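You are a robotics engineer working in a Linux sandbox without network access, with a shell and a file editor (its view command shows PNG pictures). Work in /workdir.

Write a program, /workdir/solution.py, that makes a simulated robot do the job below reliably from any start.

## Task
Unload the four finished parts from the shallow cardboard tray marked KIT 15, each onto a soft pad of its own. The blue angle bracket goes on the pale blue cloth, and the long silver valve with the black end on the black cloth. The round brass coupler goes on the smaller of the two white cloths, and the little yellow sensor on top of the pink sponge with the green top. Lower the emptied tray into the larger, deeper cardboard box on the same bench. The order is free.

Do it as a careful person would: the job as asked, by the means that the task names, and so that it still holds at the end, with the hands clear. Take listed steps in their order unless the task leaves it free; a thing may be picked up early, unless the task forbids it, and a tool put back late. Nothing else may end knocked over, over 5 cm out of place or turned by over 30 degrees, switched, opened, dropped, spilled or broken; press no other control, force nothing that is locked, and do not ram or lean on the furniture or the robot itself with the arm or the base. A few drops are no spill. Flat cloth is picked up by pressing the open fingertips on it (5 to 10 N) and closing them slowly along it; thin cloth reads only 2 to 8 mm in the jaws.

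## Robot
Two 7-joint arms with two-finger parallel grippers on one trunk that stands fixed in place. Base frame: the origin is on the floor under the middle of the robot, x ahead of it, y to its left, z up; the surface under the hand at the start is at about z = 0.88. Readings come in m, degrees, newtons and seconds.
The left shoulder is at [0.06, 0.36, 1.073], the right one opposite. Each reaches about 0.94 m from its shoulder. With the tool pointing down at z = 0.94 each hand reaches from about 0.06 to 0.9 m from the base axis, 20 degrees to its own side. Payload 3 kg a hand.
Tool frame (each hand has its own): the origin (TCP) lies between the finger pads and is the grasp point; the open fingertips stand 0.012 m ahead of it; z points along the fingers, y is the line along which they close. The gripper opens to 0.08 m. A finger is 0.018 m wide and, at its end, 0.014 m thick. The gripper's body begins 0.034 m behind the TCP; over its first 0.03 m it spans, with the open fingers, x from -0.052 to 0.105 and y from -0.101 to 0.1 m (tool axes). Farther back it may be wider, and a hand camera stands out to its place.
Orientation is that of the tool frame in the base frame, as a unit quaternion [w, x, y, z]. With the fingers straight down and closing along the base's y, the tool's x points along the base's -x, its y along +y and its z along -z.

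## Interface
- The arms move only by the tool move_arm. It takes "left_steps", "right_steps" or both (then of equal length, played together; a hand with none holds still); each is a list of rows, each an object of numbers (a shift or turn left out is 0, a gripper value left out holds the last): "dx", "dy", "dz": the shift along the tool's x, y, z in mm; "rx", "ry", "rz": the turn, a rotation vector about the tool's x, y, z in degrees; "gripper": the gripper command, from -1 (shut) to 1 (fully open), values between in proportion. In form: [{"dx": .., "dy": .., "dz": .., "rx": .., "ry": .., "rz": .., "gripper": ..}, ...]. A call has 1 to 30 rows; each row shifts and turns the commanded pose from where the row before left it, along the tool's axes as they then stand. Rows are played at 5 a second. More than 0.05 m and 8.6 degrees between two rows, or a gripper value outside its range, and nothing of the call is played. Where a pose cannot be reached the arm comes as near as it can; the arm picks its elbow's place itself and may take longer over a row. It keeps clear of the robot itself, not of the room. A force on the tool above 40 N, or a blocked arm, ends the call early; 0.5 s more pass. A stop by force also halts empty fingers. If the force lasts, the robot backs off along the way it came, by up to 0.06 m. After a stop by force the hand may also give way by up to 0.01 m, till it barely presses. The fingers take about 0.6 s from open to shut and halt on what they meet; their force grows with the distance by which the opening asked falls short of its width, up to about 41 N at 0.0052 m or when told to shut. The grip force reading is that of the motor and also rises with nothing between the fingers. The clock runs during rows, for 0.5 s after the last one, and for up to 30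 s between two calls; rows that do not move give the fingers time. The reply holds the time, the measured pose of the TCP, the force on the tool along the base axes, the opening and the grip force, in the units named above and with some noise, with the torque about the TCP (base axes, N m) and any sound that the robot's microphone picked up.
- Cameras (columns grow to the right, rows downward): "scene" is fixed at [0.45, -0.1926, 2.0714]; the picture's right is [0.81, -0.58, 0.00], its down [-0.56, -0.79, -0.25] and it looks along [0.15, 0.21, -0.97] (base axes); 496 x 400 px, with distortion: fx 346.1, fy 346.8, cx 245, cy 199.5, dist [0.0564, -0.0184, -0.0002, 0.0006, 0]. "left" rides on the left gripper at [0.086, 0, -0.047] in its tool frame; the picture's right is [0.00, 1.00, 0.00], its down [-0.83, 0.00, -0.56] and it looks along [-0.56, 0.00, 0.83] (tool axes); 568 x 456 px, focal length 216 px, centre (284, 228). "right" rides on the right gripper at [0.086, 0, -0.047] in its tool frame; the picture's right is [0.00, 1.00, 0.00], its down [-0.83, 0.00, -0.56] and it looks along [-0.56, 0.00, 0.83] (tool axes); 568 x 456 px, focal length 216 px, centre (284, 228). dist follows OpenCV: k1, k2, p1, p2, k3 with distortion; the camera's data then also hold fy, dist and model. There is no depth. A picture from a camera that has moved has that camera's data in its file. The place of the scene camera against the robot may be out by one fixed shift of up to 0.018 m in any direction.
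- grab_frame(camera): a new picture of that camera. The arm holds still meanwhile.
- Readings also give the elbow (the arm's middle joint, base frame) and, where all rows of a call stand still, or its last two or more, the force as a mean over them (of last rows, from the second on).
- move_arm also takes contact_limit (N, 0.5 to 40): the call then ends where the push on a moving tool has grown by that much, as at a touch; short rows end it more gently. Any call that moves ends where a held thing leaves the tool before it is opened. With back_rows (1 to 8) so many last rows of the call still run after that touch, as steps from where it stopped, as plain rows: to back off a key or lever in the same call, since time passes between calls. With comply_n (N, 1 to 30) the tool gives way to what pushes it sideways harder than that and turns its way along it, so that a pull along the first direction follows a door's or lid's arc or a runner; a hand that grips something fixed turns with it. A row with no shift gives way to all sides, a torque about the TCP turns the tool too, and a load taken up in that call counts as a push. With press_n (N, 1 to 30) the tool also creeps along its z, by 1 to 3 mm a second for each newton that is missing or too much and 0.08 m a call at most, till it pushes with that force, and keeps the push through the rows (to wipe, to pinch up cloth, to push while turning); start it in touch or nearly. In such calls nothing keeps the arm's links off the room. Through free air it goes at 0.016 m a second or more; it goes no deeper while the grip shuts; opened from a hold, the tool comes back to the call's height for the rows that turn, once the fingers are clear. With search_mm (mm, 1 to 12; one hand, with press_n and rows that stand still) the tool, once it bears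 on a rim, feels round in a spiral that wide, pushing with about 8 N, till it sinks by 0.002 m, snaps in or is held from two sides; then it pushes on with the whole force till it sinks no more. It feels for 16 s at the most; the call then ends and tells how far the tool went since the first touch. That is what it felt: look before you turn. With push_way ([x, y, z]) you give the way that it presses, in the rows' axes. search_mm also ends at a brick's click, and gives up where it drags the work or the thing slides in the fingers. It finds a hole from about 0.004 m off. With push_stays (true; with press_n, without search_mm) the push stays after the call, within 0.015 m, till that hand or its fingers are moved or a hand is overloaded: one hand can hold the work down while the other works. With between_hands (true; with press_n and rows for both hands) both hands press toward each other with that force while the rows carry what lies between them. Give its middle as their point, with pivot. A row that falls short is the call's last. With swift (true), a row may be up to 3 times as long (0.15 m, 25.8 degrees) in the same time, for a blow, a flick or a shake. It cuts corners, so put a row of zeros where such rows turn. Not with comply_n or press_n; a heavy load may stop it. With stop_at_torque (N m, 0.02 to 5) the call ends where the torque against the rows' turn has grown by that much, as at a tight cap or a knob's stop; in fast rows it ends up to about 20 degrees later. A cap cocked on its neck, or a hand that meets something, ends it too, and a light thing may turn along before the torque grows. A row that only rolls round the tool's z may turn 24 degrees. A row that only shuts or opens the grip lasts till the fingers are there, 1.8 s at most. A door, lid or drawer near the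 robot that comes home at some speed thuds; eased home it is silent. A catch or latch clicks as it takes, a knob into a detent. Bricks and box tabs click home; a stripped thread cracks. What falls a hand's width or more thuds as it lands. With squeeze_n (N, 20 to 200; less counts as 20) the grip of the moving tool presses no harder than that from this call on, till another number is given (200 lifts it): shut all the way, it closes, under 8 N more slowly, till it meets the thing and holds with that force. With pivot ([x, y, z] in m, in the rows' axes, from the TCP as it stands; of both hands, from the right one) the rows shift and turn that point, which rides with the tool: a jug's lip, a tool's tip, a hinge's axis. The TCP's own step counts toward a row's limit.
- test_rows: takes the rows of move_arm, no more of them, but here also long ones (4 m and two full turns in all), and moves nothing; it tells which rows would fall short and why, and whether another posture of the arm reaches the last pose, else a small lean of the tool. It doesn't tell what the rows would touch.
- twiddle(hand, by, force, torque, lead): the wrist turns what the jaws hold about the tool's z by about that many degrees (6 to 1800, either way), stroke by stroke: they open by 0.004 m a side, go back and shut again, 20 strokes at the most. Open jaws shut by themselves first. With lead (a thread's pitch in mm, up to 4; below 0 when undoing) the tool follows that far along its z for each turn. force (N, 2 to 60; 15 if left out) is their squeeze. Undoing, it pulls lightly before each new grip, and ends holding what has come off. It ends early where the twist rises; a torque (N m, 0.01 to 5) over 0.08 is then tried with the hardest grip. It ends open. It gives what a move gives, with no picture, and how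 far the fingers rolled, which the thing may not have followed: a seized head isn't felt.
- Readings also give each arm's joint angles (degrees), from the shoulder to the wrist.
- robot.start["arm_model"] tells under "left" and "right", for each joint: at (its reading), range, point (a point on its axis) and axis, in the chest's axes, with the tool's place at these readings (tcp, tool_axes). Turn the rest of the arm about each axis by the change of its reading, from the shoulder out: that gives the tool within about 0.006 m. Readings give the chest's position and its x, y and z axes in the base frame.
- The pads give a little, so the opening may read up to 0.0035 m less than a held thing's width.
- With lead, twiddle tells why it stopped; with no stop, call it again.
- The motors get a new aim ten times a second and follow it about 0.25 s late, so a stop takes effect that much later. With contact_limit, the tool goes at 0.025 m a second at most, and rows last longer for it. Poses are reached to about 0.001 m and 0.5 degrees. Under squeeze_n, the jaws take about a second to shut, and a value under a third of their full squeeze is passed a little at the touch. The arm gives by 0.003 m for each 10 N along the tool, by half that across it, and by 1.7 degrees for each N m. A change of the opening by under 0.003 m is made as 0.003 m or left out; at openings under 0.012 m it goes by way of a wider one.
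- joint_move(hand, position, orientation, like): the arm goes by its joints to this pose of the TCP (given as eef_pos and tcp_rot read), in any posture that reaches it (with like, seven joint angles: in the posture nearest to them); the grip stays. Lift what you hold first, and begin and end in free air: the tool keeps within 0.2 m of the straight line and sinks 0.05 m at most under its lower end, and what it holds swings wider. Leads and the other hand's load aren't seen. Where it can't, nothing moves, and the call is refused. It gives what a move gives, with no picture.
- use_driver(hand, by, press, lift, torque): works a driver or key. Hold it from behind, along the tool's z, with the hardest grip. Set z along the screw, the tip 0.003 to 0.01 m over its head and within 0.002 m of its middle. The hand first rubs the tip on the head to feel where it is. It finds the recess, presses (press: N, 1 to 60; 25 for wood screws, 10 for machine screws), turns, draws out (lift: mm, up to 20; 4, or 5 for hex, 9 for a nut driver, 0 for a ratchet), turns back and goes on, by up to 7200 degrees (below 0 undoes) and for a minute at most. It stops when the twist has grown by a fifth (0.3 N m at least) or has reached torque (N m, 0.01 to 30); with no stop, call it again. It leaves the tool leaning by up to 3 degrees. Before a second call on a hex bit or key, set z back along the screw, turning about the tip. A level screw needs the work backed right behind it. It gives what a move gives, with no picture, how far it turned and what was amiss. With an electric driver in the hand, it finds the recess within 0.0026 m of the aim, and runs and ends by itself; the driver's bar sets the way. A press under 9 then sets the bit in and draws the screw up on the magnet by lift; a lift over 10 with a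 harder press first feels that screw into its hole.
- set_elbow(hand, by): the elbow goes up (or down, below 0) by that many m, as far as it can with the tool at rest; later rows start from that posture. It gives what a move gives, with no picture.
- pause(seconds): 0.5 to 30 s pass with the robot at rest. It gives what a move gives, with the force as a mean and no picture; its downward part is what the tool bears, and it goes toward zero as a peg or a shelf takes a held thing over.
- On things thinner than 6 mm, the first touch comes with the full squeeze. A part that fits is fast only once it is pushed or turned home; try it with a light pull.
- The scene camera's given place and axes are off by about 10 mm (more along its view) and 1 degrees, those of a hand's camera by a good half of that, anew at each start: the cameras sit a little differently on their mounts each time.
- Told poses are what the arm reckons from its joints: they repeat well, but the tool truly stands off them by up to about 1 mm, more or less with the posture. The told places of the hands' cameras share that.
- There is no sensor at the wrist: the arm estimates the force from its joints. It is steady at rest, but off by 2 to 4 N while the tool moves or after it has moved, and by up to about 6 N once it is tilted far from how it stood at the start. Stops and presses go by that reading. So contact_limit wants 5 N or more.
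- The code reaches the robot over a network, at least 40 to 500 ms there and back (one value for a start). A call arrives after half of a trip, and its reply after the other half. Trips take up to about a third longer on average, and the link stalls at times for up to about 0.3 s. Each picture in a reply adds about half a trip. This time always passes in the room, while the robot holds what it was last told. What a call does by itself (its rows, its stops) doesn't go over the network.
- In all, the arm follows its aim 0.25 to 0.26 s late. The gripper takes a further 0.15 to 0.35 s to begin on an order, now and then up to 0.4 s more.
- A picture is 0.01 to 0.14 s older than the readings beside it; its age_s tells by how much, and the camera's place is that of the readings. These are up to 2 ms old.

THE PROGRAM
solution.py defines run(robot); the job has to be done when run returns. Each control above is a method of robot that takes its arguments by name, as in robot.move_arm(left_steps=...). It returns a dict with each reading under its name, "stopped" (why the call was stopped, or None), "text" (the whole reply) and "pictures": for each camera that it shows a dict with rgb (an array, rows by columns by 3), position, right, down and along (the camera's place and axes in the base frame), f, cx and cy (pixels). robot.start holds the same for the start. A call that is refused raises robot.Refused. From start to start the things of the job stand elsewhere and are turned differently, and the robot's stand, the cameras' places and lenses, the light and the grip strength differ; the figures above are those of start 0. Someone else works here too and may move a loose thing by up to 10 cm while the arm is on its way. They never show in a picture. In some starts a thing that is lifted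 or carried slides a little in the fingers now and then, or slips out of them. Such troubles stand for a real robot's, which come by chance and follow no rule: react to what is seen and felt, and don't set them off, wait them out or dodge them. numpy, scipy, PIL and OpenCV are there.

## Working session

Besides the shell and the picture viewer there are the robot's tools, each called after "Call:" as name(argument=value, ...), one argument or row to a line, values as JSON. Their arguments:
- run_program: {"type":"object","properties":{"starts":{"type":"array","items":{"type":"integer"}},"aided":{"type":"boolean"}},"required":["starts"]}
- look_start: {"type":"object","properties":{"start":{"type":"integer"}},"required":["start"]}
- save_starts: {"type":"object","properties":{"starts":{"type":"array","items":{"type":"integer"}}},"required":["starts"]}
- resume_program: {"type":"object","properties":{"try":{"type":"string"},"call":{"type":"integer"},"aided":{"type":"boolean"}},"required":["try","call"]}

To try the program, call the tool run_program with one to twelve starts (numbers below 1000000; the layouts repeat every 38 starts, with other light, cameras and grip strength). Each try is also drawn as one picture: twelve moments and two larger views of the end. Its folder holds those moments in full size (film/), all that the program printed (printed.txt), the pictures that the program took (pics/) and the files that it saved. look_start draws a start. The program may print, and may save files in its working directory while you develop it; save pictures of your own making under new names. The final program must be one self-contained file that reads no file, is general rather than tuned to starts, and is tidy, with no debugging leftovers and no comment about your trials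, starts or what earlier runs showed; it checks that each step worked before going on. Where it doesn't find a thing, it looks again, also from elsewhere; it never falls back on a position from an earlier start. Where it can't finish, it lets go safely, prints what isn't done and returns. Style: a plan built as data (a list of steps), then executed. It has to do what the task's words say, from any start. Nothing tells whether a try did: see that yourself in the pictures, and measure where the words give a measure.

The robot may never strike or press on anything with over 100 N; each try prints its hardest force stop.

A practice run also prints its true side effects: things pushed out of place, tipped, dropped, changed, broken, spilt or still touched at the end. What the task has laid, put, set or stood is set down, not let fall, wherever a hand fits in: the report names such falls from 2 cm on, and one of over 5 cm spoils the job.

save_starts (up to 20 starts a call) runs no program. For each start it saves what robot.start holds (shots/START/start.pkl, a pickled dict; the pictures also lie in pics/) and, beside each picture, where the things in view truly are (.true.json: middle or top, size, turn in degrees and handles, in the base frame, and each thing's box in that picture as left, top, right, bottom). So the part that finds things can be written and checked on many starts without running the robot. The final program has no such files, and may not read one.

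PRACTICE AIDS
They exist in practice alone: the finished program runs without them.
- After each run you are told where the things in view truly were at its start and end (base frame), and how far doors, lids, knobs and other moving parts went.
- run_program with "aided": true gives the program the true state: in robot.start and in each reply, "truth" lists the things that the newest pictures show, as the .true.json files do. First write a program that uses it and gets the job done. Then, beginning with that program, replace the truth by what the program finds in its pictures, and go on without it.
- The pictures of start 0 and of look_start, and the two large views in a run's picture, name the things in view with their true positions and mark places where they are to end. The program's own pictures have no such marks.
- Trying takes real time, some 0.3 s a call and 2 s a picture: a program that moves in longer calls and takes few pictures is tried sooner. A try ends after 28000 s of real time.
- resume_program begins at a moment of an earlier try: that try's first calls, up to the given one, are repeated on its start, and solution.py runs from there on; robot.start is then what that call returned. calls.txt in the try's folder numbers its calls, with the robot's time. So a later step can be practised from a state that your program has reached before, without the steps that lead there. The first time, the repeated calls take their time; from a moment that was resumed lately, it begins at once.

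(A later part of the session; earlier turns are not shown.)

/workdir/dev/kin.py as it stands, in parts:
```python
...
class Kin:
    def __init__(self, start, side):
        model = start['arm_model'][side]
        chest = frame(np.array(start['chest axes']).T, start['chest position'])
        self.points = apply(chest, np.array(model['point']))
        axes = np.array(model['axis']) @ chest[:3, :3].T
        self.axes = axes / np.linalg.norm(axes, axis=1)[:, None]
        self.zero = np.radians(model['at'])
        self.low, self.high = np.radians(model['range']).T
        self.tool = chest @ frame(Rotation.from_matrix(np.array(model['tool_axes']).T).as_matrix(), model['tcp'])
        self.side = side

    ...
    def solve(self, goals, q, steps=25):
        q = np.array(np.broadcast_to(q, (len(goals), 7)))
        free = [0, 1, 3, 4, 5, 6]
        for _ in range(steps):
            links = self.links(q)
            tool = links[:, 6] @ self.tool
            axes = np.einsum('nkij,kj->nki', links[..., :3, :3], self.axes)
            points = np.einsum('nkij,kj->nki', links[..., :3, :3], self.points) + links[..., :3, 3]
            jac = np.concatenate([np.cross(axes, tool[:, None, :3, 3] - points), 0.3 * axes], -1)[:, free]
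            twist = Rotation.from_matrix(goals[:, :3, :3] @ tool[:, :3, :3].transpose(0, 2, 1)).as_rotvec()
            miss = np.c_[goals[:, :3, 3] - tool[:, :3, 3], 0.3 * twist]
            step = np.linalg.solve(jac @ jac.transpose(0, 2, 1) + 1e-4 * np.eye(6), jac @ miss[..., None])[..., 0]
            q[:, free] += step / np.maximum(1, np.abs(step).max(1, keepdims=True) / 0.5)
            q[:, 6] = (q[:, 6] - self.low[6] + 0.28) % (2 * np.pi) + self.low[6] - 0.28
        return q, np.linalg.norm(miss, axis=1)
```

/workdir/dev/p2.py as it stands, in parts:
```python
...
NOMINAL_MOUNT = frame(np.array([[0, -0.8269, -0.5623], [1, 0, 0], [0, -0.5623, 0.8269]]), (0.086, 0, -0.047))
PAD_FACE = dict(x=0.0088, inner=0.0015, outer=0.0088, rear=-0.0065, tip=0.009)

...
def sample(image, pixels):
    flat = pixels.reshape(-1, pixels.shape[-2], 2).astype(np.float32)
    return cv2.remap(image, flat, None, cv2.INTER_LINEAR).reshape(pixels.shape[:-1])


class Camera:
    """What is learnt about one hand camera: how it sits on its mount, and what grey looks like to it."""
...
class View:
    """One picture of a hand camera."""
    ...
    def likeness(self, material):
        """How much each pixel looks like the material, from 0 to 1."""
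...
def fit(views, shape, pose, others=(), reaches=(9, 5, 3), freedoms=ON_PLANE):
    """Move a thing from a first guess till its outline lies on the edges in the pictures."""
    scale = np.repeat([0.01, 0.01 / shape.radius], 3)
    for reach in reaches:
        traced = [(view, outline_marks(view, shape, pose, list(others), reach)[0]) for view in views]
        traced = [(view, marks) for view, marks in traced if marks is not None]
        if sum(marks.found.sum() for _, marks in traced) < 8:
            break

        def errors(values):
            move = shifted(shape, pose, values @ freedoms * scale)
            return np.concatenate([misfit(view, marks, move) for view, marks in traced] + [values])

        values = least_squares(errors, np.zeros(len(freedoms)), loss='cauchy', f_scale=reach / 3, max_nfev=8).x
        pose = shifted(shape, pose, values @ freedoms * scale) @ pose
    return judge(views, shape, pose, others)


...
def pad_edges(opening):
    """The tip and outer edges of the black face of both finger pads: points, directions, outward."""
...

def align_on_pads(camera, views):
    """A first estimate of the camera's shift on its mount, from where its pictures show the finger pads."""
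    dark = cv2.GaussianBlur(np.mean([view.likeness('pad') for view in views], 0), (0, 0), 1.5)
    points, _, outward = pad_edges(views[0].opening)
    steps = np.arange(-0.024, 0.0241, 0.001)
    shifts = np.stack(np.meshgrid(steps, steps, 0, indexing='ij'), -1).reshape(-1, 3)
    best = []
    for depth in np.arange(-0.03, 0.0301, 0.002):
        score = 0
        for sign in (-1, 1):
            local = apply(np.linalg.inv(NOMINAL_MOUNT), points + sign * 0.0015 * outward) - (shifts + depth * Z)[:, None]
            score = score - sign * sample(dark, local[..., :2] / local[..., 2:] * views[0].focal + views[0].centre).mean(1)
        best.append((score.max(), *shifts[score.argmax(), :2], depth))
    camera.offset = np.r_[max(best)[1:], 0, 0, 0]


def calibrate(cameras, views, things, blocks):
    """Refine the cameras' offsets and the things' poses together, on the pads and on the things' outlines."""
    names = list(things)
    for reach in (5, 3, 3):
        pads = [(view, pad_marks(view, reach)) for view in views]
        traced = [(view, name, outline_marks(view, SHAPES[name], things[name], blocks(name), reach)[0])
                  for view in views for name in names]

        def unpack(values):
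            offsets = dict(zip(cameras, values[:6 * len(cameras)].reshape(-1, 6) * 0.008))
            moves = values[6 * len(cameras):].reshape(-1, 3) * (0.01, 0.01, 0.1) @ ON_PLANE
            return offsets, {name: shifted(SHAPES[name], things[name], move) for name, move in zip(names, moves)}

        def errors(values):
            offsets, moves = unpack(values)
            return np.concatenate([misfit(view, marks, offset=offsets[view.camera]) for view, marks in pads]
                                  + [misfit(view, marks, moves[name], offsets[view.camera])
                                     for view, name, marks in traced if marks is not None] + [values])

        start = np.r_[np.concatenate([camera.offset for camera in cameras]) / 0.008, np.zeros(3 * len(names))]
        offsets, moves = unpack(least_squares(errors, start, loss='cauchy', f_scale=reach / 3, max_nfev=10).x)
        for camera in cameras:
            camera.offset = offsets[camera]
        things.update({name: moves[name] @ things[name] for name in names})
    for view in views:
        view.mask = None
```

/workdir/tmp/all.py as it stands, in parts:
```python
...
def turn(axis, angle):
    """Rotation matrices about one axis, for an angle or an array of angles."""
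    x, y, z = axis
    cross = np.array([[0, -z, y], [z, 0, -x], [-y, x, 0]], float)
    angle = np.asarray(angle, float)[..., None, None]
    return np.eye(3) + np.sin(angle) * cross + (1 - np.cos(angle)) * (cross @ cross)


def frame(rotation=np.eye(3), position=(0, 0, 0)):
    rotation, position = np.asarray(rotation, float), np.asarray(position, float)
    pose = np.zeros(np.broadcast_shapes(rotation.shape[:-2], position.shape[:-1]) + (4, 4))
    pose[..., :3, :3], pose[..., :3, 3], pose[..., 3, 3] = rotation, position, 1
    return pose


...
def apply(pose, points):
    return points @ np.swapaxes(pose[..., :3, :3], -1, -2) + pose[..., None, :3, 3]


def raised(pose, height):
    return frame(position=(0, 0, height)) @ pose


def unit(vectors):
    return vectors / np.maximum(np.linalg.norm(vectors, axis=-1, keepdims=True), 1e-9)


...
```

View /workdir/tmp/a.png

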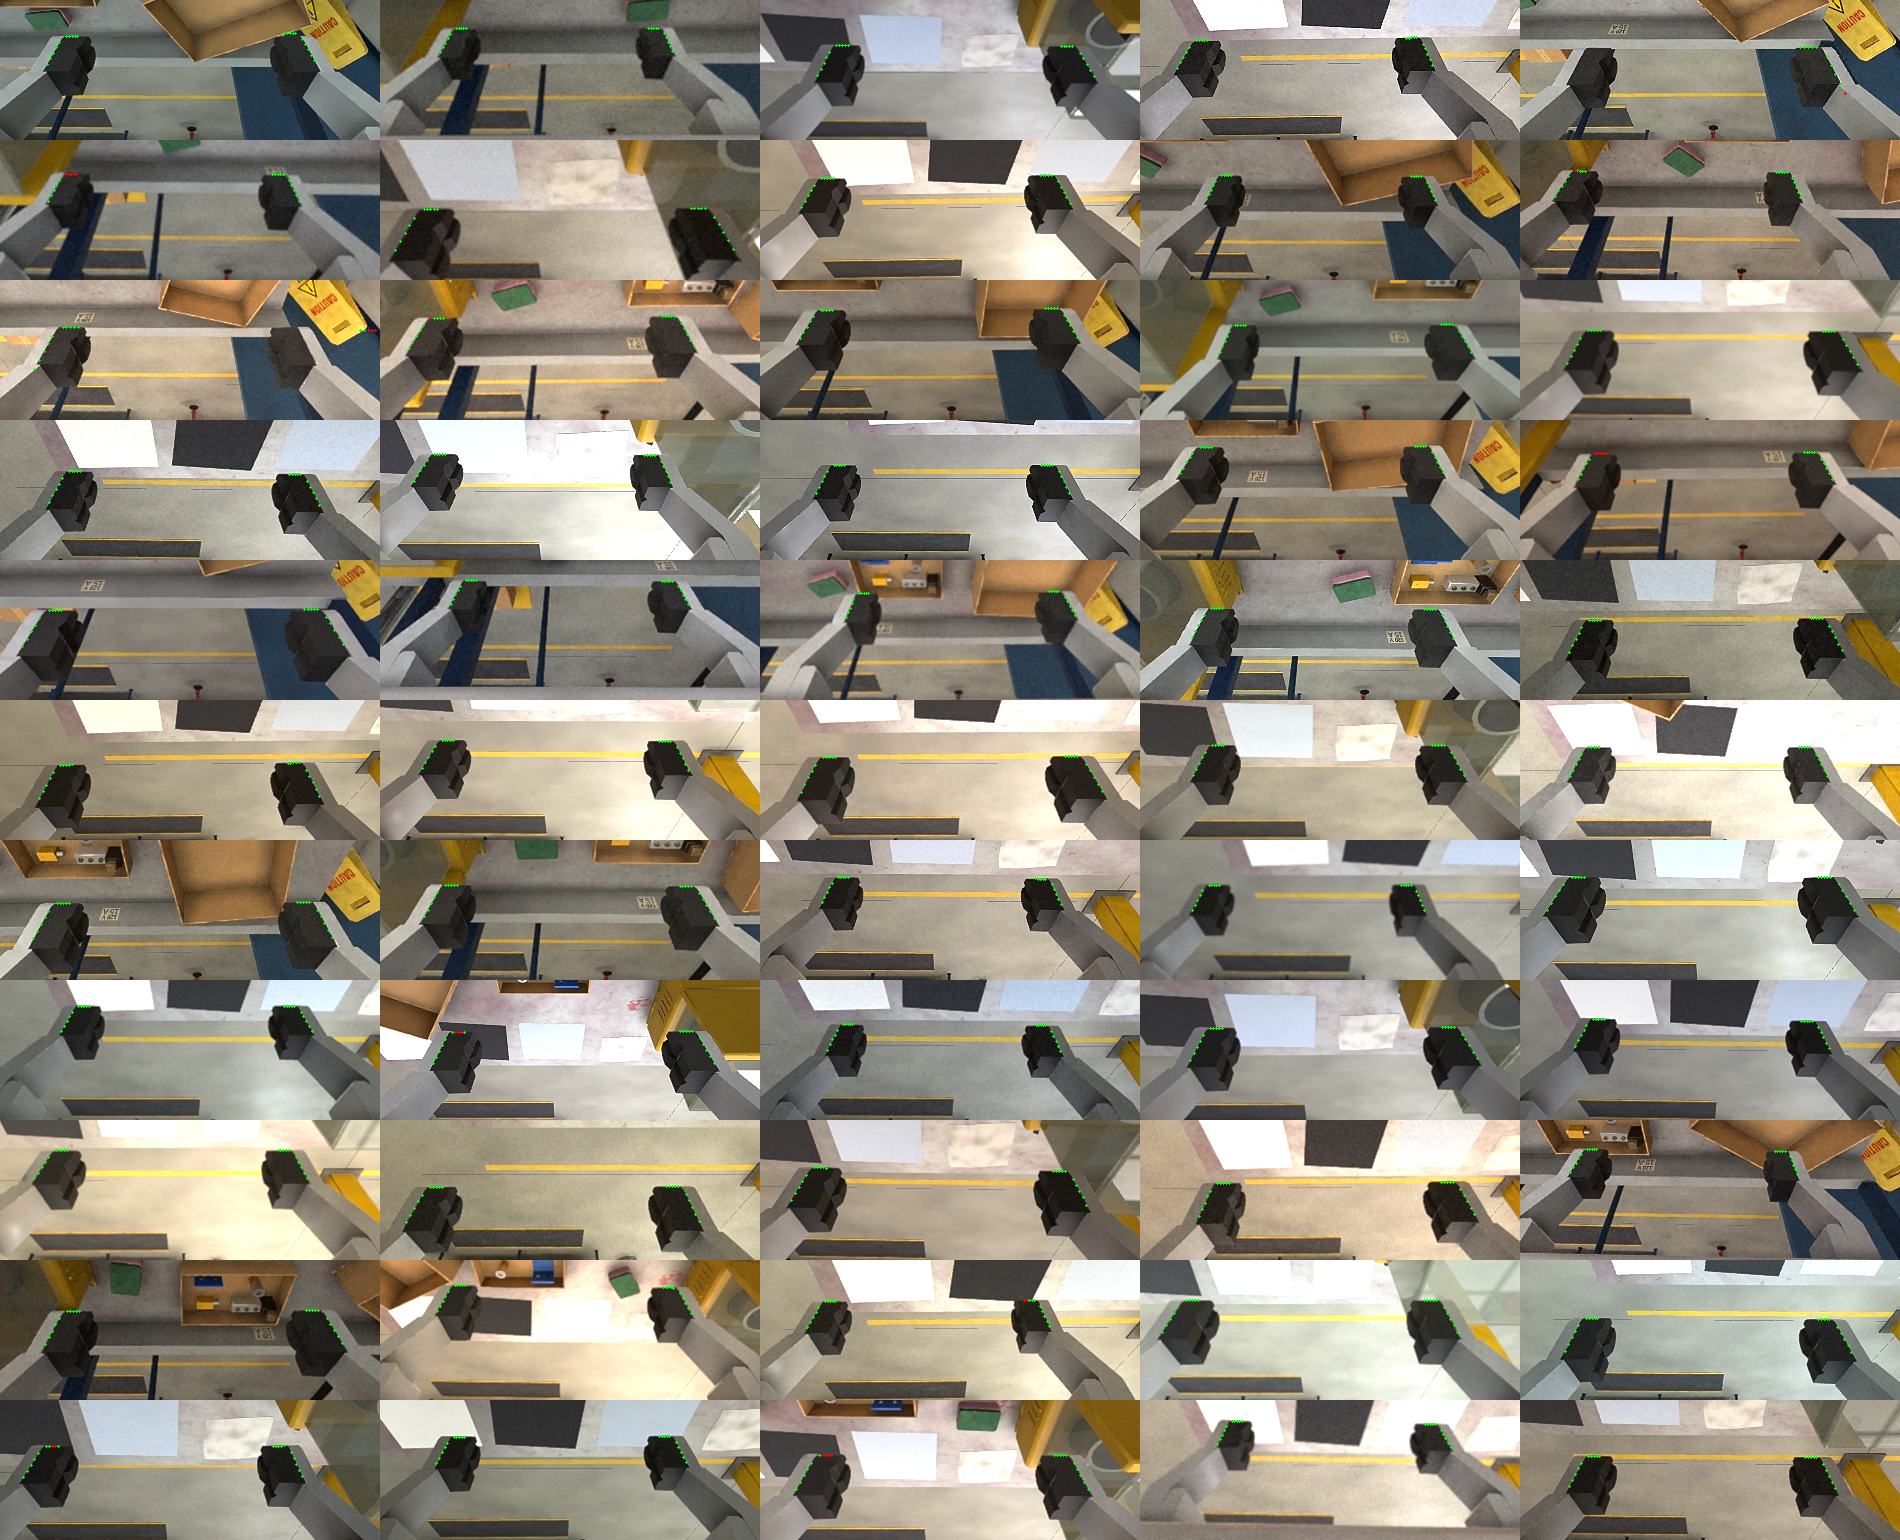

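```bash
cd /workdir; python3 - <<'E'
s=open('dev/p2.py').read()
s=s.replace("outer=0.0088, rear=-0.0065, tip=0.009)","outer=0.0091, rear=-0.0065, tip=0.0093)")
a=s.index("def align_on_pads"); b=s.index("def calibrate")
s=s[:a]+'''def align_on_pads(camera, views):
    """A first estimate of the camera's shift on its mount, from where its pictures show the finger pads."""
    dark = cv2.GaussianBlur(np.mean([view.likeness('pad') for view in views], 0), (0, 0), 1.5)
    points, _, outward = pad_edges(views[0].opening)
    probes = np.concatenate([points + depth * outward for depth in (0.0015, -0.0015, -0.006)])
    probes, weights = apply(np.linalg.inv(NOMINAL_MOUNT), probes), np.repeat([-1, 1, 0.5], len(points))
    steps = np.arange(-0.024, 0.0241, 0.001)
    shifts = np.stack(np.meshgrid(steps, steps, 0, indexing='ij'), -1).reshape(-1, 3)
    best = []
    for depth in np.arange(-0.04, 0.0401, 0.002):
        local = probes - (shifts + depth * Z)[:, None]
        score = sample(dark, local[..., :2] / local[..., 2:] * views[0].focal + views[0].centre) @ weights
        best.append((score.max(), *shifts[score.argmax(), :2], depth))
    camera.offset = np.r_[max(best)[1:], 0, 0, 0]


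'''+s[b:]
open('dev/p2.py','w').write(s)
E
cat > dev/p3.py <<'E'


# -------------------------------------------------------------------------------------------- arms

DOWN = np.diag([-1.0, 1.0, -1.0])
FULL_OPENING = 0.08
CEILING = 1.51
SWIVELS = np.radians([0, -30, 30])


class Trouble(Exception):
    """A step did not go as intended."""


def hand_spheres(opening):
    """Spheres (x, y, z, radius) that cover a hand, in its tool frame."""
    rows = []
    for sign, x in product((-1, 1), (-0.008, 0, 0.008)):
        rows.append((x, sign * (opening / 2 + 0.002), 0.011, 0.001))
        for z in np.linspace(0.011, -0.034, 10):
            rows.append((x, sign * (opening / 2 + np.interp(z, (-0.026, -0.006), (0.025, 0.0135))), z, 0.001))
    rows += [(x, y, -0.046, 0.012) for x in (-0.009, 0.009) for y in np.linspace(-0.09, 0.09, 16)]
    rows += [(0, y, z, 0.031) for y in np.linspace(-0.075, 0.075, 5) for z in (-0.07, -0.095)]
    rows += [(-0.036, y, z, 0.018) for y in (-0.008, 0.008) for z in (-0.062, -0.08)]
    rows += [(0.087, 0, -0.058, 0.024), (0.052, 0, -0.072, 0.014)]
    rows += [(x, y, -0.13, 0.03) for x in (-0.012, 0.012) for y in (-0.06, 0.06)]
    return np.array(rows)


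class Arm:
    """One arm: its kinematics, its latest readings and its basic moves."""

    def __init__(self, robot, side):
        self.robot, self.side, self.camera = robot, side, Camera()
        self.outward = 1 if side == 'left' else -1
        model = robot.start['arm_model'][side]
        chest = frame(np.array(robot.start['chest axes']).T, robot.start['chest position'])
        self.points = apply(chest, np.array(model['point']))
        self.axes = unit(np.array(model['axis']) @ chest[:3, :3].T)
        self.zero = np.radians(model['at'])
        self.low, self.high = np.radians(model['range']).T
        self.tool = chest @ frame(Rotation.from_matrix(np.array(model['tool_axes']).T).as_matrix(), model['tcp'])
        self.shoulder, bend, elbow, wrist = self.points[[1, 2, 3, 5]]
        across = -self.outward * self.axes[5]
        spheres = ([(1, self.shoulder + k * (bend - self.shoulder), 0.07) for k in (0, 0.35, 0.7)]
                   + [(2, elbow + k * self.axes[3], 0.06) for k in (-0.06, 0, 0.06)]
                   + [(4, elbow + k * (wrist - elbow), 0.06) for k in (0.15, 0.3, 0.45)]
                   + [(4, elbow + k * (wrist - elbow) + 0.075 * across, 0.05) for k in (0.55, 0.7, 0.85, 1)]
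                   + [(5, wrist + k * across, 0.055) for k in (0.025, -0.022)]
                   + [(5, self.tool[:3, 3] - k * self.tool[:3, 2], 0.048) for k in (0.125, 0.165, 0.205, 0.245)])
        self.owners, self.centres, self.radii = map(np.array, zip(*spheres))
        self.read(robot.start)

    def read(self, reply):
        w, x, y, z = reply[f'{self.side}_tcp_rot']
        self.pose = frame(Rotation.from_quat([x, y, z, w]).as_matrix(), reply[f'{self.side}_eef_pos'])
        self.joints = np.radians(reply[f'{self.side}_joint angles'])
        self.opening = reply[f'{self.side}_opening']
        self.stopped = reply['stopped']

    def links(self, joints):
        pose, poses = np.eye(4), []
        for k, (axis, point) in enumerate(zip(self.axes, self.points)):
            rotation = turn(axis, joints[..., k] - self.zero[k])
            pose = pose @ frame(rotation, point - rotation @ point)
            poses.append(pose)
        return np.stack(poses, -3)

    def tool_at(self, joints):
        return self.links(joints)[..., 6, :, :] @ self.tool

    def spheres_at(self, joints):
        links = self.links(joints)[..., self.owners, :, :]
        return np.einsum('...ij,...j->...i', links[..., :3, :3], self.centres) + links[..., :3, 3]

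    def first_guess(self, goals, swivels):
        """Elbow-up postures that face the goals, with the third joint at the given swivels."""
        joints = np.tile(np.radians([0, 20, 0, 90, 0, 75, 0]), (len(goals), 1))
        offset = goals[:, :3, 3] - self.shoulder
        joints[:, 0] = np.arctan2(offset[:, 1], offset[:, 0]) * self.axes[0, 2] - 0.6 * swivels
        joints[:, 2] = swivels
        left = np.linalg.inv(self.tool_at(joints)) @ goals
        roll = np.arctan2(left[:, 1, 0] - left[:, 0, 1], left[:, 0, 0] + left[:, 1, 1])
        joints[:, 6] = roll * np.sign(self.axes[6] @ self.tool[:3, 2])
        return joints

    def solve(self, goals, joints, steps=14):
        """Postures for the goals, with the third joint kept as given; also which of them are usable."""
        joints, free = joints.copy(), [0, 1, 3, 4, 5, 6]
        middle = (self.low[6] + self.high[6]) / 2
        for _ in range(steps):
            links = self.links(joints)
            tool = links[:, 6] @ self.tool
            axes = np.einsum('nkij,kj->nki', links[..., :3, :3], self.axes)
            points = np.einsum('nkij,kj->nki', links[..., :3, :3], self.points) + links[..., :3, 3]
            jacobian = np.concatenate([np.cross(axes, tool[:, None, :3, 3] - points), 0.3 * axes], -1)[:, free]
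            miss = np.c_[goals[:, :3, 3] - tool[:, :3, 3], 0.15 * np.cross(tool[:, :3, :3], goals[:, :3, :3], axis=1).sum(2)]
            step = np.linalg.solve(jacobian @ jacobian.transpose(0, 2, 1) + 5e-5 * np.eye(6), jacobian @ miss[..., None])[..., 0]
            joints[:, free] += step / np.maximum(1, np.abs(step).max(1, keepdims=True) / 0.5)
        joints[:, 6] = (joints[:, 6] - middle + np.pi) % (2 * np.pi) + middle - np.pi
        inside = np.minimum(joints - self.low, self.high - joints).min(1) > np.radians(6)
        return joints, inside & (np.linalg.norm(miss, axis=1) < 0.001) & (joints[:, 3] > np.radians(37))

    def strain(self, joints):
        """A cost for postures that are nearly stretched, near a joint's stop or swivelled."""
        degrees = np.degrees(joints)
        room = np.degrees(np.minimum(joints - self.low, self.high - joints)).min(1)
        return (shortfall(degrees[:, 3] - 32, 25) + shortfall(room, 20) + shortfall(np.abs(degrees[:, 5]), 25)
                + 0.3 * (degrees[:, 2] / 30) ** 2)

    def rows_to(self, goal, count):
        """Equal rows that lead from the present pose to the goal along a straight line."""
        step = (goal[:3, 3] - self.pose[:3, 3]) / count
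        spin = Rotation.from_matrix(self.pose[:3, :3].T @ goal[:3, :3]).as_rotvec() / count
        shifts = [step @ self.pose[:3, :3] @ Rotation.from_rotvec(k * spin).as_matrix() for k in range(count)]
        return [dict(zip(('dx', 'dy', 'dz', 'rx', 'ry', 'rz'), np.r_[1000 * shift, np.degrees(spin)].tolist()))
                for shift in shifts]

    def play(self, rows, **options):
        for first in range(0, len(rows), 30):
            self.read(self.robot.move_arm(**{f'{self.side}_steps': rows[first:first + 30]}, **options))
            if self.stopped:
                break

    def line(self, goal, speed=0.08, **options):
        """Move straight to the goal. Tells whether the move ran to its end."""
        distance, angle = gap(self.pose, goal)
        self.play(self.rows_to(goal, int(max(distance / (speed / 5), np.degrees(angle) / 5)) + 1), **options)
        return not self.stopped and gap(self.pose, goal)[0] < 0.008

    def swing(self, joints):
        """Move by the joints to a posture."""
        goal = self.tool_at(joints)
        x, y, z, w = Rotation.from_matrix(goal[:3, :3]).as_quat().tolist()
        try:
            self.read(self.robot.joint_move(hand=self.side, position=goal[:3, 3].tolist(), orientation=[w, x, y, z],
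                                            like=np.degrees(joints).tolist()))
        except self.robot.Refused as refusal:
            raise Trouble(f'the {self.side} arm refused a move: {refusal}') from None
        if self.stopped or gap(self.pose, goal)[0] > 0.01:
            raise Trouble(f'the {self.side} arm did not arrive: {self.stopped}')

    def set_fingers(self, opening):
        self.play([{'gripper': float(np.clip(2 * opening / FULL_OPENING - 1, -1, 1))}])

    def look(self):
        return View(self.robot.grab_frame(camera=self.side)['pictures'][self.side], self.camera, self.opening)


# ---------------------------------------------------------------------------------------- planning

# Where a thing may be gripped, in its own frame: the solid, a point, the closing direction, the width (mm).
Site = namedtuple('Site', 'block point axis width')
SITES = {
    'bracket': [Site(1, (0, 22.5, 30), Y, 5), Site(0, (0, -10, 2.5), Z, 5), Site(1, (0, 22.5, 20), X, 60)],
    'valve': [Site(0, (-2, 0, 14), Y, 26), Site(0, (-2, 0, 15), Z, 30)],
    'coupler': [Site(1, (0, 0, 29), turn(Z, a) @ X, 25) for a in np.radians(range(0, 180, 15))],
    'sensor': [Site(0, (-6, 0, 11), Y, 26), Site(0, (-6, 0, 11), Z, 22)],
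    'tray': [Site(1, (0, -88, 35), Y, 4), Site(2, (0, 88, 35), Y, 4),
             Site(3, (-118, 0, 35), X, 4), Site(4, (118, 0, 35), X, 4)],
}
LEANS = np.radians([0, 10, 18, 25, 32, 40, 50, -10, -20, -30, -40])
FURNITURE_MARGIN = 0.008

# A grip, a set-down or a viewpoint: the tool's pose, and the posture at which the way down to it begins.
Stance = namedtuple('Stance', 'cost arm pose above')
# What a hand holds or is about to hold: the thing's pose in the tool frame, its width and the opening around it.
Hold = namedtuple('Hold', 'name inside width opening')


def shortfall(value, wanted):
    return (np.maximum(wanted - value, 0) / wanted) ** 2


def heading(pose):
    return np.arctan2(pose[1, 0], pose[0, 0])


class Room:
    """The bench and the given things on it, for measuring clearances."""

    def __init__(self, things, other_arm=None):
        self.blocks = [(pose, block, FURNITURE_MARGIN if name == 'mixer' else 0)
                       for name, pose in things.items() for block in SHAPES[name].blocks if 'cloth' not in name]
        self.other = other_arm and (np.r_[other_arm.spheres_at(other_arm.joints), apply(other_arm.pose, HAND_HULL)],
                                    np.r_[other_arm.radii, np.full(len(HAND_HULL), 0.06)])

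    def clearance(self, centres, radii, floor=BENCH):
        """For each set of spheres, the least distance to anything (the last two axes run over the spheres)."""
        least = np.minimum(centres[..., 2] - floor, CEILING - centres[..., 2])
        low, high = centres.reshape(-1, 3).min(0), centres.reshape(-1, 3).max(0)
        for pose, block, margin in self.blocks:
            corners = apply(pose, block.corners)
            if np.maximum(corners.min(0) - high, low - corners.max(0)).max() < 0.12:
                outside = np.abs((centres - pose[:3, 3]) @ pose[:3, :3] - block.centre) - block.half
                distance = np.linalg.norm(np.maximum(outside, 0), axis=-1) + np.minimum(outside.max(-1), 0)
                least = np.minimum(least, distance - margin)
        return (least - radii).min(-1)

    def arm_clearance(self, arm, joints):
        centres = arm.spheres_at(joints)
        least = self.clearance(centres, arm.radii)
        if self.other:
            mine = np.concatenate([centres, apply(arm.tool_at(joints), HAND_HULL)], -2)
            apart = np.linalg.norm(mine[..., None, :] - self.other[0], axis=-1) - self.other[1] - 0.08
            least = np.minimum(least, apart.min((-1, -2)))
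        return least


HAND_HULL = np.array([(0, -0.06, -0.06), (0, 0.06, -0.06), (0.06, 0, -0.06), (0, 0, -0.02)])


def surface_points(hold):
    """Points along the edges of a held thing, in the tool frame."""
    shape = SHAPES[hold.name]
    edges = np.concatenate([block.edges()[::2, 0] for block in shape.blocks])
    return apply(hold.inside, np.r_[shape.corners, edges])


def best_stance(arm, room, poses, costs, rise, opening, reach=1):
    """The cheapest of the tool poses that the arm can reach, coming straight down from rise above it."""
    flange = poses[:, :3, 3] - 0.207 * poses[:, :3, 2]
    usable = np.linalg.norm(flange - arm.shoulder, axis=1) < 0.81
    if not usable.any():
        return None, None
    index, hand = np.flatnonzero(usable), hand_spheres(opening)
    heights = np.linspace(0, rise, 4)[:, None, None, None] * Z
    clear = room.clearance(apply(poses[index], hand[:, :3]) + heights, hand[:, 3]).min(0)
    index, clear = index[clear > 0.001], clear[clear > 0.001]
    if not len(index):
        return None, None
    index, clear, swivels = np.tile(index, len(SWIVELS)), np.tile(clear, len(SWIVELS)), np.repeat(SWIVELS, len(index))
    low, reached = arm.solve(poses[index], arm.first_guess(poses[index], swivels))
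    index, clear, low = index[reached], clear[reached], low[reached]
    if not len(index):
        return None, None
    above, reached = arm.solve(raised(poses[index], rise), low, 8)
    free = np.minimum(room.arm_clearance(arm, low), room.arm_clearance(arm, above))
    total = (costs[index] + 2 * shortfall(clear, 0.007) + 3 * shortfall(free, 0.04) + arm.strain(above)
             + 0.04 * np.abs(above - arm.joints).sum(1))
    total[~reached | (free < 0.006) | (np.abs(above - low).max(1) > 0.7)] = np.inf
    best = total.argmin()
    if total[best] == np.inf:
        return None, None
    return Stance(total[best], arm, poses[index[best]], above[best]), index[best]


def grips(arm, room, name, pose, rise):
    """The best ways for an arm to grip a thing as it lies, one for each lean of the tool, cheapest first."""
    shape, found = SHAPES[name], {}
    for number, site in enumerate(SITES[name]):
        axis, width = pose[:3, :3] @ site.axis, site.width / 1000
        if abs(axis[2]) > 0.25:
            continue
        point = apply(pose, np.array([site.point]) / 1000)[0]
        top = apply(pose, shape.blocks[site.block].corners)[:, 2].max()
        bottom = apply(pose, shape.corners)[:, 2].min()
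        for sign, lean in product((1, -1), LEANS):
            upright = turn(Z, np.arctan2(-sign * axis[0], sign * axis[1])) @ DOWN
            key = (lean, number, sign) if name == 'tray' else lean
            found.setdefault(key, []).extend(
                (frame(upright @ turn(Y, lean), (*point[:2], max(top - depth, bottom + 0.0185))), cost, width)
                for depth, cost in GRIP_DEPTHS[name])
    options = []
    for key, rows in found.items():
        best = None
        for width, (play, penalty) in product({row[2] for row in rows}, ((0.01, 0), (0.006, 0.4))):
            poses, costs = (np.array(column) for column in zip(*[row[:2] for row in rows if row[2] == width]))
            costs = costs + penalty + (np.arccos(-poses[:, 2, 2].clip(-1, 1)) / 0.6) ** 2
            opening = min(width + 2 * play, FULL_OPENING)
            stance, _ = best_stance(arm, room, poses, costs, rise, opening)
            if stance and (not best or stance.cost < best[0].cost):
                best = stance, Hold(name, np.linalg.inv(stance.pose) @ pose, width, opening)
        options += [best] if best else []
    return sorted(options, key=lambda option: option[0].cost)
E
echo ok
```

```text
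ok
```

```bash
cd /workdir && ls -la . dev tmp runs && cat dev/lib.py && cat dev/p0.py
```

```text
.:
total 48
drwxr-xr-x  9 agent agent 4096 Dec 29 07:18 .
drwxr-xr-x 22 root  root  4096 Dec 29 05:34 ..
drwx------  3 agent agent 4096 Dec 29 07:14 .config
drwxr-xr-x  2 agent agent 4096 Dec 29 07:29 dev
drwxr-xr-x  2 agent agent 4096 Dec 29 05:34 pics
drwxr-xr-x  4 agent agent 4096 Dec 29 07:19 runs
drwxr-xr-x 30 agent agent 4096 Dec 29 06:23 shots
-rw-r--r--  1 agent agent 7006 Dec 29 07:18 solution.py
drwxr-xr-x  3 agent agent 4096 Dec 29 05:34 start0
drwxr-xr-x  2 agent agent 4096 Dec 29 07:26 tmp

dev:
total 100
drwxr-xr-x 2 agent agent  4096 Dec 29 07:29 .
drwxr-xr-x 9 agent agent  4096 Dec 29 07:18 ..
-rw-r--r-- 1 agent agent  2288 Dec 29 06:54 ba.py
-rw-r--r-- 1 agent agent  2144 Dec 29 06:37 base.py
-rw-r--r-- 1 agent agent  2279 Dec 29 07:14 col.py
-rw-r--r-- 1 agent agent  2841 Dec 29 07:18 kin.py
-rw-r--r-- 1 agent agent   310 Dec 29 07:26 lib.py
-rw-r--r-- 1 agent agent  1099 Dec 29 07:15 ov.py
-rw-r--r-- 1 agent agent  1158 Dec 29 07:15 ov2.py
-rw-r--r-- 1 agent agent  1789 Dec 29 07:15 ov3.py
-rw-r--r-- 1 agent agent  1773 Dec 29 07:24 ov4.py
-rw-r--r-- 1 agent agent  1235 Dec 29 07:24 ov5.py
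-rw-r--r-- 1 agent agent  7087 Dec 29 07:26 p0.py
-rw-r--r-- 1 agent agent 15529 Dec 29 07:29 p2.py
-rw-r--r-- 1 agent agent 14798 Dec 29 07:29 p3.py
-rw-r--r-- 1 agent agent  1471 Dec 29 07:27 t1.py
-rw-r--r-- 1 agent agent  5094 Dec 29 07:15 util.py

runs:
total 16
drwxr-xr-x 4 agent agent 4096 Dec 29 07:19 .
drwxr-xr-x 9 agent agent 4096 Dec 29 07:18 ..
drwxr-xr-x 4 agent agent 4096 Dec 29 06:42 003_start0
drwxr-xr-x 4 agent agent 4096 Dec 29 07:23 004_start0

tmp:
total 19656
drwxr-xr-x 2 agent agent    4096 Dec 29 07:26 .
drwxr-xr-x 9 agent agent    4096 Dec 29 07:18 ..
-rw-r--r-- 1 agent agent    7195 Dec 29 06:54 E.pkl
-rw-r--r-- 1 agent agent 4498191 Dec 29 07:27 a.png
-rw-r--r-- 1 agent agent   22547 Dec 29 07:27 all.py
-rw-r--r-- 1 agent agent 3428009 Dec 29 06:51 b.png
-rw-r--r-- 1 agent agent     228 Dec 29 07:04 e0.pkl
-rw-r--r-- 1 agent agent 4117633 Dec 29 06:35 h.png
-rw-r--r-- 1 agent agent 3440875 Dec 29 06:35 m0.png
-rw-r--r-- 1 agent agent 3395091 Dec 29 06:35 m12.png
-rw-r--r-- 1 agent agent 1181128 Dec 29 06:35 m24.png
-rw-r--r-- 1 agent agent     515 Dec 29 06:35 mont.py
-rw-r--r-- 1 agent agent     420 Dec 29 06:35 mont2.py
import glob
exec(compile(''.join(open(f).read() for f in sorted(glob.glob('/workdir/dev/p[0-9].py'))),'/workdir/tmp/all.py','exec'))
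open('/workdir/tmp/all.py','w').write(''.join(open(f).read() for f in sorted(glob.glob('/workdir/dev/p[0-9].py'))))
np.set_printoptions(suppress=True,linewidth=200,precision=3)
"""Unload the kit tray onto the soft pads, then lower the tray into the shipping box.

The hand cameras are calibrated on the fingertips, and every thing is located by fitting its shape to
the pictures. Grips, set-downs and routes are chosen with a model of the arms and of what was seen.
Lengths are in metres, angles in radians unless named otherwise, poses are 4 x 4 matrices.
"""
from collections import namedtuple
from itertools import product

import cv2
import numpy as np
from scipy.optimize import least_squares
from scipy.spatial.transform import Rotation

# ---------------------------------------------------------------------------------------- geometry

X, Y, Z = np.eye(3)


def turn(axis, angle):
    """Rotation matrices about one axis, for an angle or an array of angles."""
    x, y, z = axis
    cross = np.array([[0, -z, y], [z, 0, -x], [-y, x, 0]], float)
    angle = np.asarray(angle, float)[..., None, None]
    return np.eye(3) + np.sin(angle) * cross + (1 - np.cos(angle)) * (cross @ cross)


def frame(rotation=np.eye(3), position=(0, 0, 0)):
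    rotation, position = np.asarray(rotation, float), np.asarray(position, float)
    pose = np.zeros(np.broadcast_shapes(rotation.shape[:-2], position.shape[:-1]) + (4, 4))
    pose[..., :3, :3], pose[..., :3, 3], pose[..., 3, 3] = rotation, position, 1
    return pose


def twist(values):
    """The pose given by a shift and a rotation vector."""
    return frame(Rotation.from_rotvec(values[3:]).as_matrix(), values[:3])


def apply(pose, points):
    return points @ np.swapaxes(pose[..., :3, :3], -1, -2) + pose[..., None, :3, 3]


def raised(pose, height):
    return frame(position=(0, 0, height)) @ pose


def unit(vectors):
    return vectors / np.maximum(np.linalg.norm(vectors, axis=-1, keepdims=True), 1e-9)


def gap(pose, other):
    """How far two poses lie apart, as a distance and an angle."""
    between = np.linalg.inv(pose) @ other
    return np.linalg.norm(between[:3, 3]), Rotation.from_matrix(between[:3, :3]).magnitude()


# ------------------------------------------------------------------------------------------ shapes

class Solid:
    """A box, or a round prism standing in that box, of one material. Extents are given in mm."""

    def __init__(self, material, x, y, z, sides=4):
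        self.material = material
        low, high = np.array([x, y, z], float).T / 1000
        self.centre, self.half = (low + high) / 2, (high - low) / 2
        angles = (np.arange(sides) + 0.5) * 2 * np.pi / sides
        ring = np.c_[np.cos(angles), np.sin(angles), 0 * angles] * (np.sqrt(2) if sides == 4 else 1)
        self.corners = self.centre + np.r_[ring - Z, ring + Z] * self.half

    def edges(self):
        """Points along the edges: place, direction, and the normals of the two faces that meet there."""
        foot, top = np.split(self.corners, 2)
        walls = unit(np.cross(np.roll(foot, -1, 0) - foot, Z))
        lines = []
        for i in range(len(foot)):
            after = (i + 1) % len(foot)
            lines += [(foot[i], foot[after], walls[i], -Z), (top[i], top[after], walls[i], Z),
                      (foot[i], top[i], walls[i], walls[i - 1])]
        spacing = max(0.004, self.half.max() / 8)
        rows = []
        for start, end, one, other in lines:
            count = int(np.linalg.norm(end - start) / spacing + 0.5)
            rows += [(start + (end - start) * (k + 1) / (count + 1), unit(end - start), one, other)
                     for k in range(count)]
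        return np.array(rows)


class Shape:
    """What a thing looks like (solids), what it blocks (blocks) and the ways it can lie (rests)."""

    def __init__(self, solids, blocks=None, rests=(np.eye(3),), period=360):
        self.solids, self.blocks, self.rests, self.period = solids, blocks or solids, rests, period
        self.edges = [solid.edges() for solid in solids]
        self.corners = np.concatenate([solid.corners for solid in solids])
        self.low, self.high = self.corners.min(0), self.corners.max(0)
        self.middle = (self.low + self.high) / 2
        self.radius = np.linalg.norm(self.high - self.low) / 2

    def lying(self, rotation, x, y, floor):
        """The pose, with this rotation, that has the middle over (x, y) and rests on the floor."""
        middle, lowest = rotation @ self.middle, (self.corners @ rotation[2]).min()
        return frame(rotation, (x - middle[0], y - middle[1], floor - lowest))


def slab(material, length, width, height, period=180):
    return Shape([Solid(material, (-length / 2, length / 2), (-width / 2, width / 2), (0, height))], period=period)


def carton(length, width, height, wall=4):
    x, y = length / 2, width / 2
    sheets = [((-x, x), (-y, y), (0, wall)),
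              ((-x, x), (-y, wall - y), (0, height)), ((-x, x), (y - wall, y), (0, height)),
              ((-x, wall - x), (-y, y), (0, height)), ((x - wall, x), (-y, y), (0, height))]
    return Shape([Solid('card', (-x, x), (-y, y), (0, height))], [Solid('card', *s) for s in sheets], period=180)


UPRIGHT, ON_SIDE, ON_OTHER_SIDE, ON_BACK = (turn(X, a * np.pi / 2) for a in (0, 1, -1, 2))
ON_END, ON_OTHER_END = turn(Y, -np.pi / 2), turn(Y, np.pi / 2)

SHAPES = {
    'bracket': Shape([Solid('blue', (-30, 30), (-25, 25), (0, 5)), Solid('blue', (-30, 30), (20, 25), (0, 45))],
                     rests=(UPRIGHT, ON_OTHER_SIDE, ON_END, ON_OTHER_END, turn(X, np.radians(138)))),
    'valve': Shape([Solid('silver', (-52, 18), (-13, 13), (0, 28)), Solid('black', (18, 52), (-15, 15), (0, 38))],
                   [Solid('silver', (-52, 18), (-13, 13), (0, 32)), Solid('black', (18, 52), (-15, 15), (0, 48))],
                   rests=(UPRIGHT, ON_SIDE, ON_OTHER_SIDE)),
    'coupler': Shape([Solid('brass', (-13, 13), (-13, 13), (0, 19), 10),
                      Solid('silver', (-12.5, 12.5), (-12.5, 12.5), (19, 42), 10)],
                     rests=(UPRIGHT, ON_SIDE, ON_BACK)),
    'sensor': Shape([Solid('yellow', (-27, 13), (-13, 13), (0, 22)), Solid('silver', (13, 27), (-5, 5), (6, 16))],
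                    rests=(UPRIGHT, ON_SIDE, ON_END)),
    'tray': carton(240, 180, 45),
    'box': carton(300, 240, 90),
    'blue cloth': slab('pale', 220, 220, 1, 90),
    'black cloth': slab('black', 220, 220, 1, 90),
    'large white cloth': slab('white', 220, 220, 1, 90),
    'small white cloth': slab('white', 157, 157, 2, 90),
    'sponge': Shape([Solid('green', (-45, 45), (-30, 30), (24, 32)), Solid('pink', (-45, 45), (-30, 30), (0, 24))],
                    period=180),
    # The ink mixer carries its hood, handle and dial, and tells where the rail of the bench runs behind it.
    'mixer': Shape([Solid('olive', (-130, 130), (-135, 135), (0, 100)),
                    Solid('olive', (112, 130), (-135, 135), (100, 255))],
                   [Solid('olive', (-130, 130), (-135, 135), (0, 257)),
                    Solid('black', (-170, -130), (-110, 110), (30, 220)),
                    Solid('olive', (130, 150), (-135, 135), (0, 8)),
                    Solid('silver', (320, 360), (-900, 1400), (0, 70))]),
}
BENCH = 0.88
```

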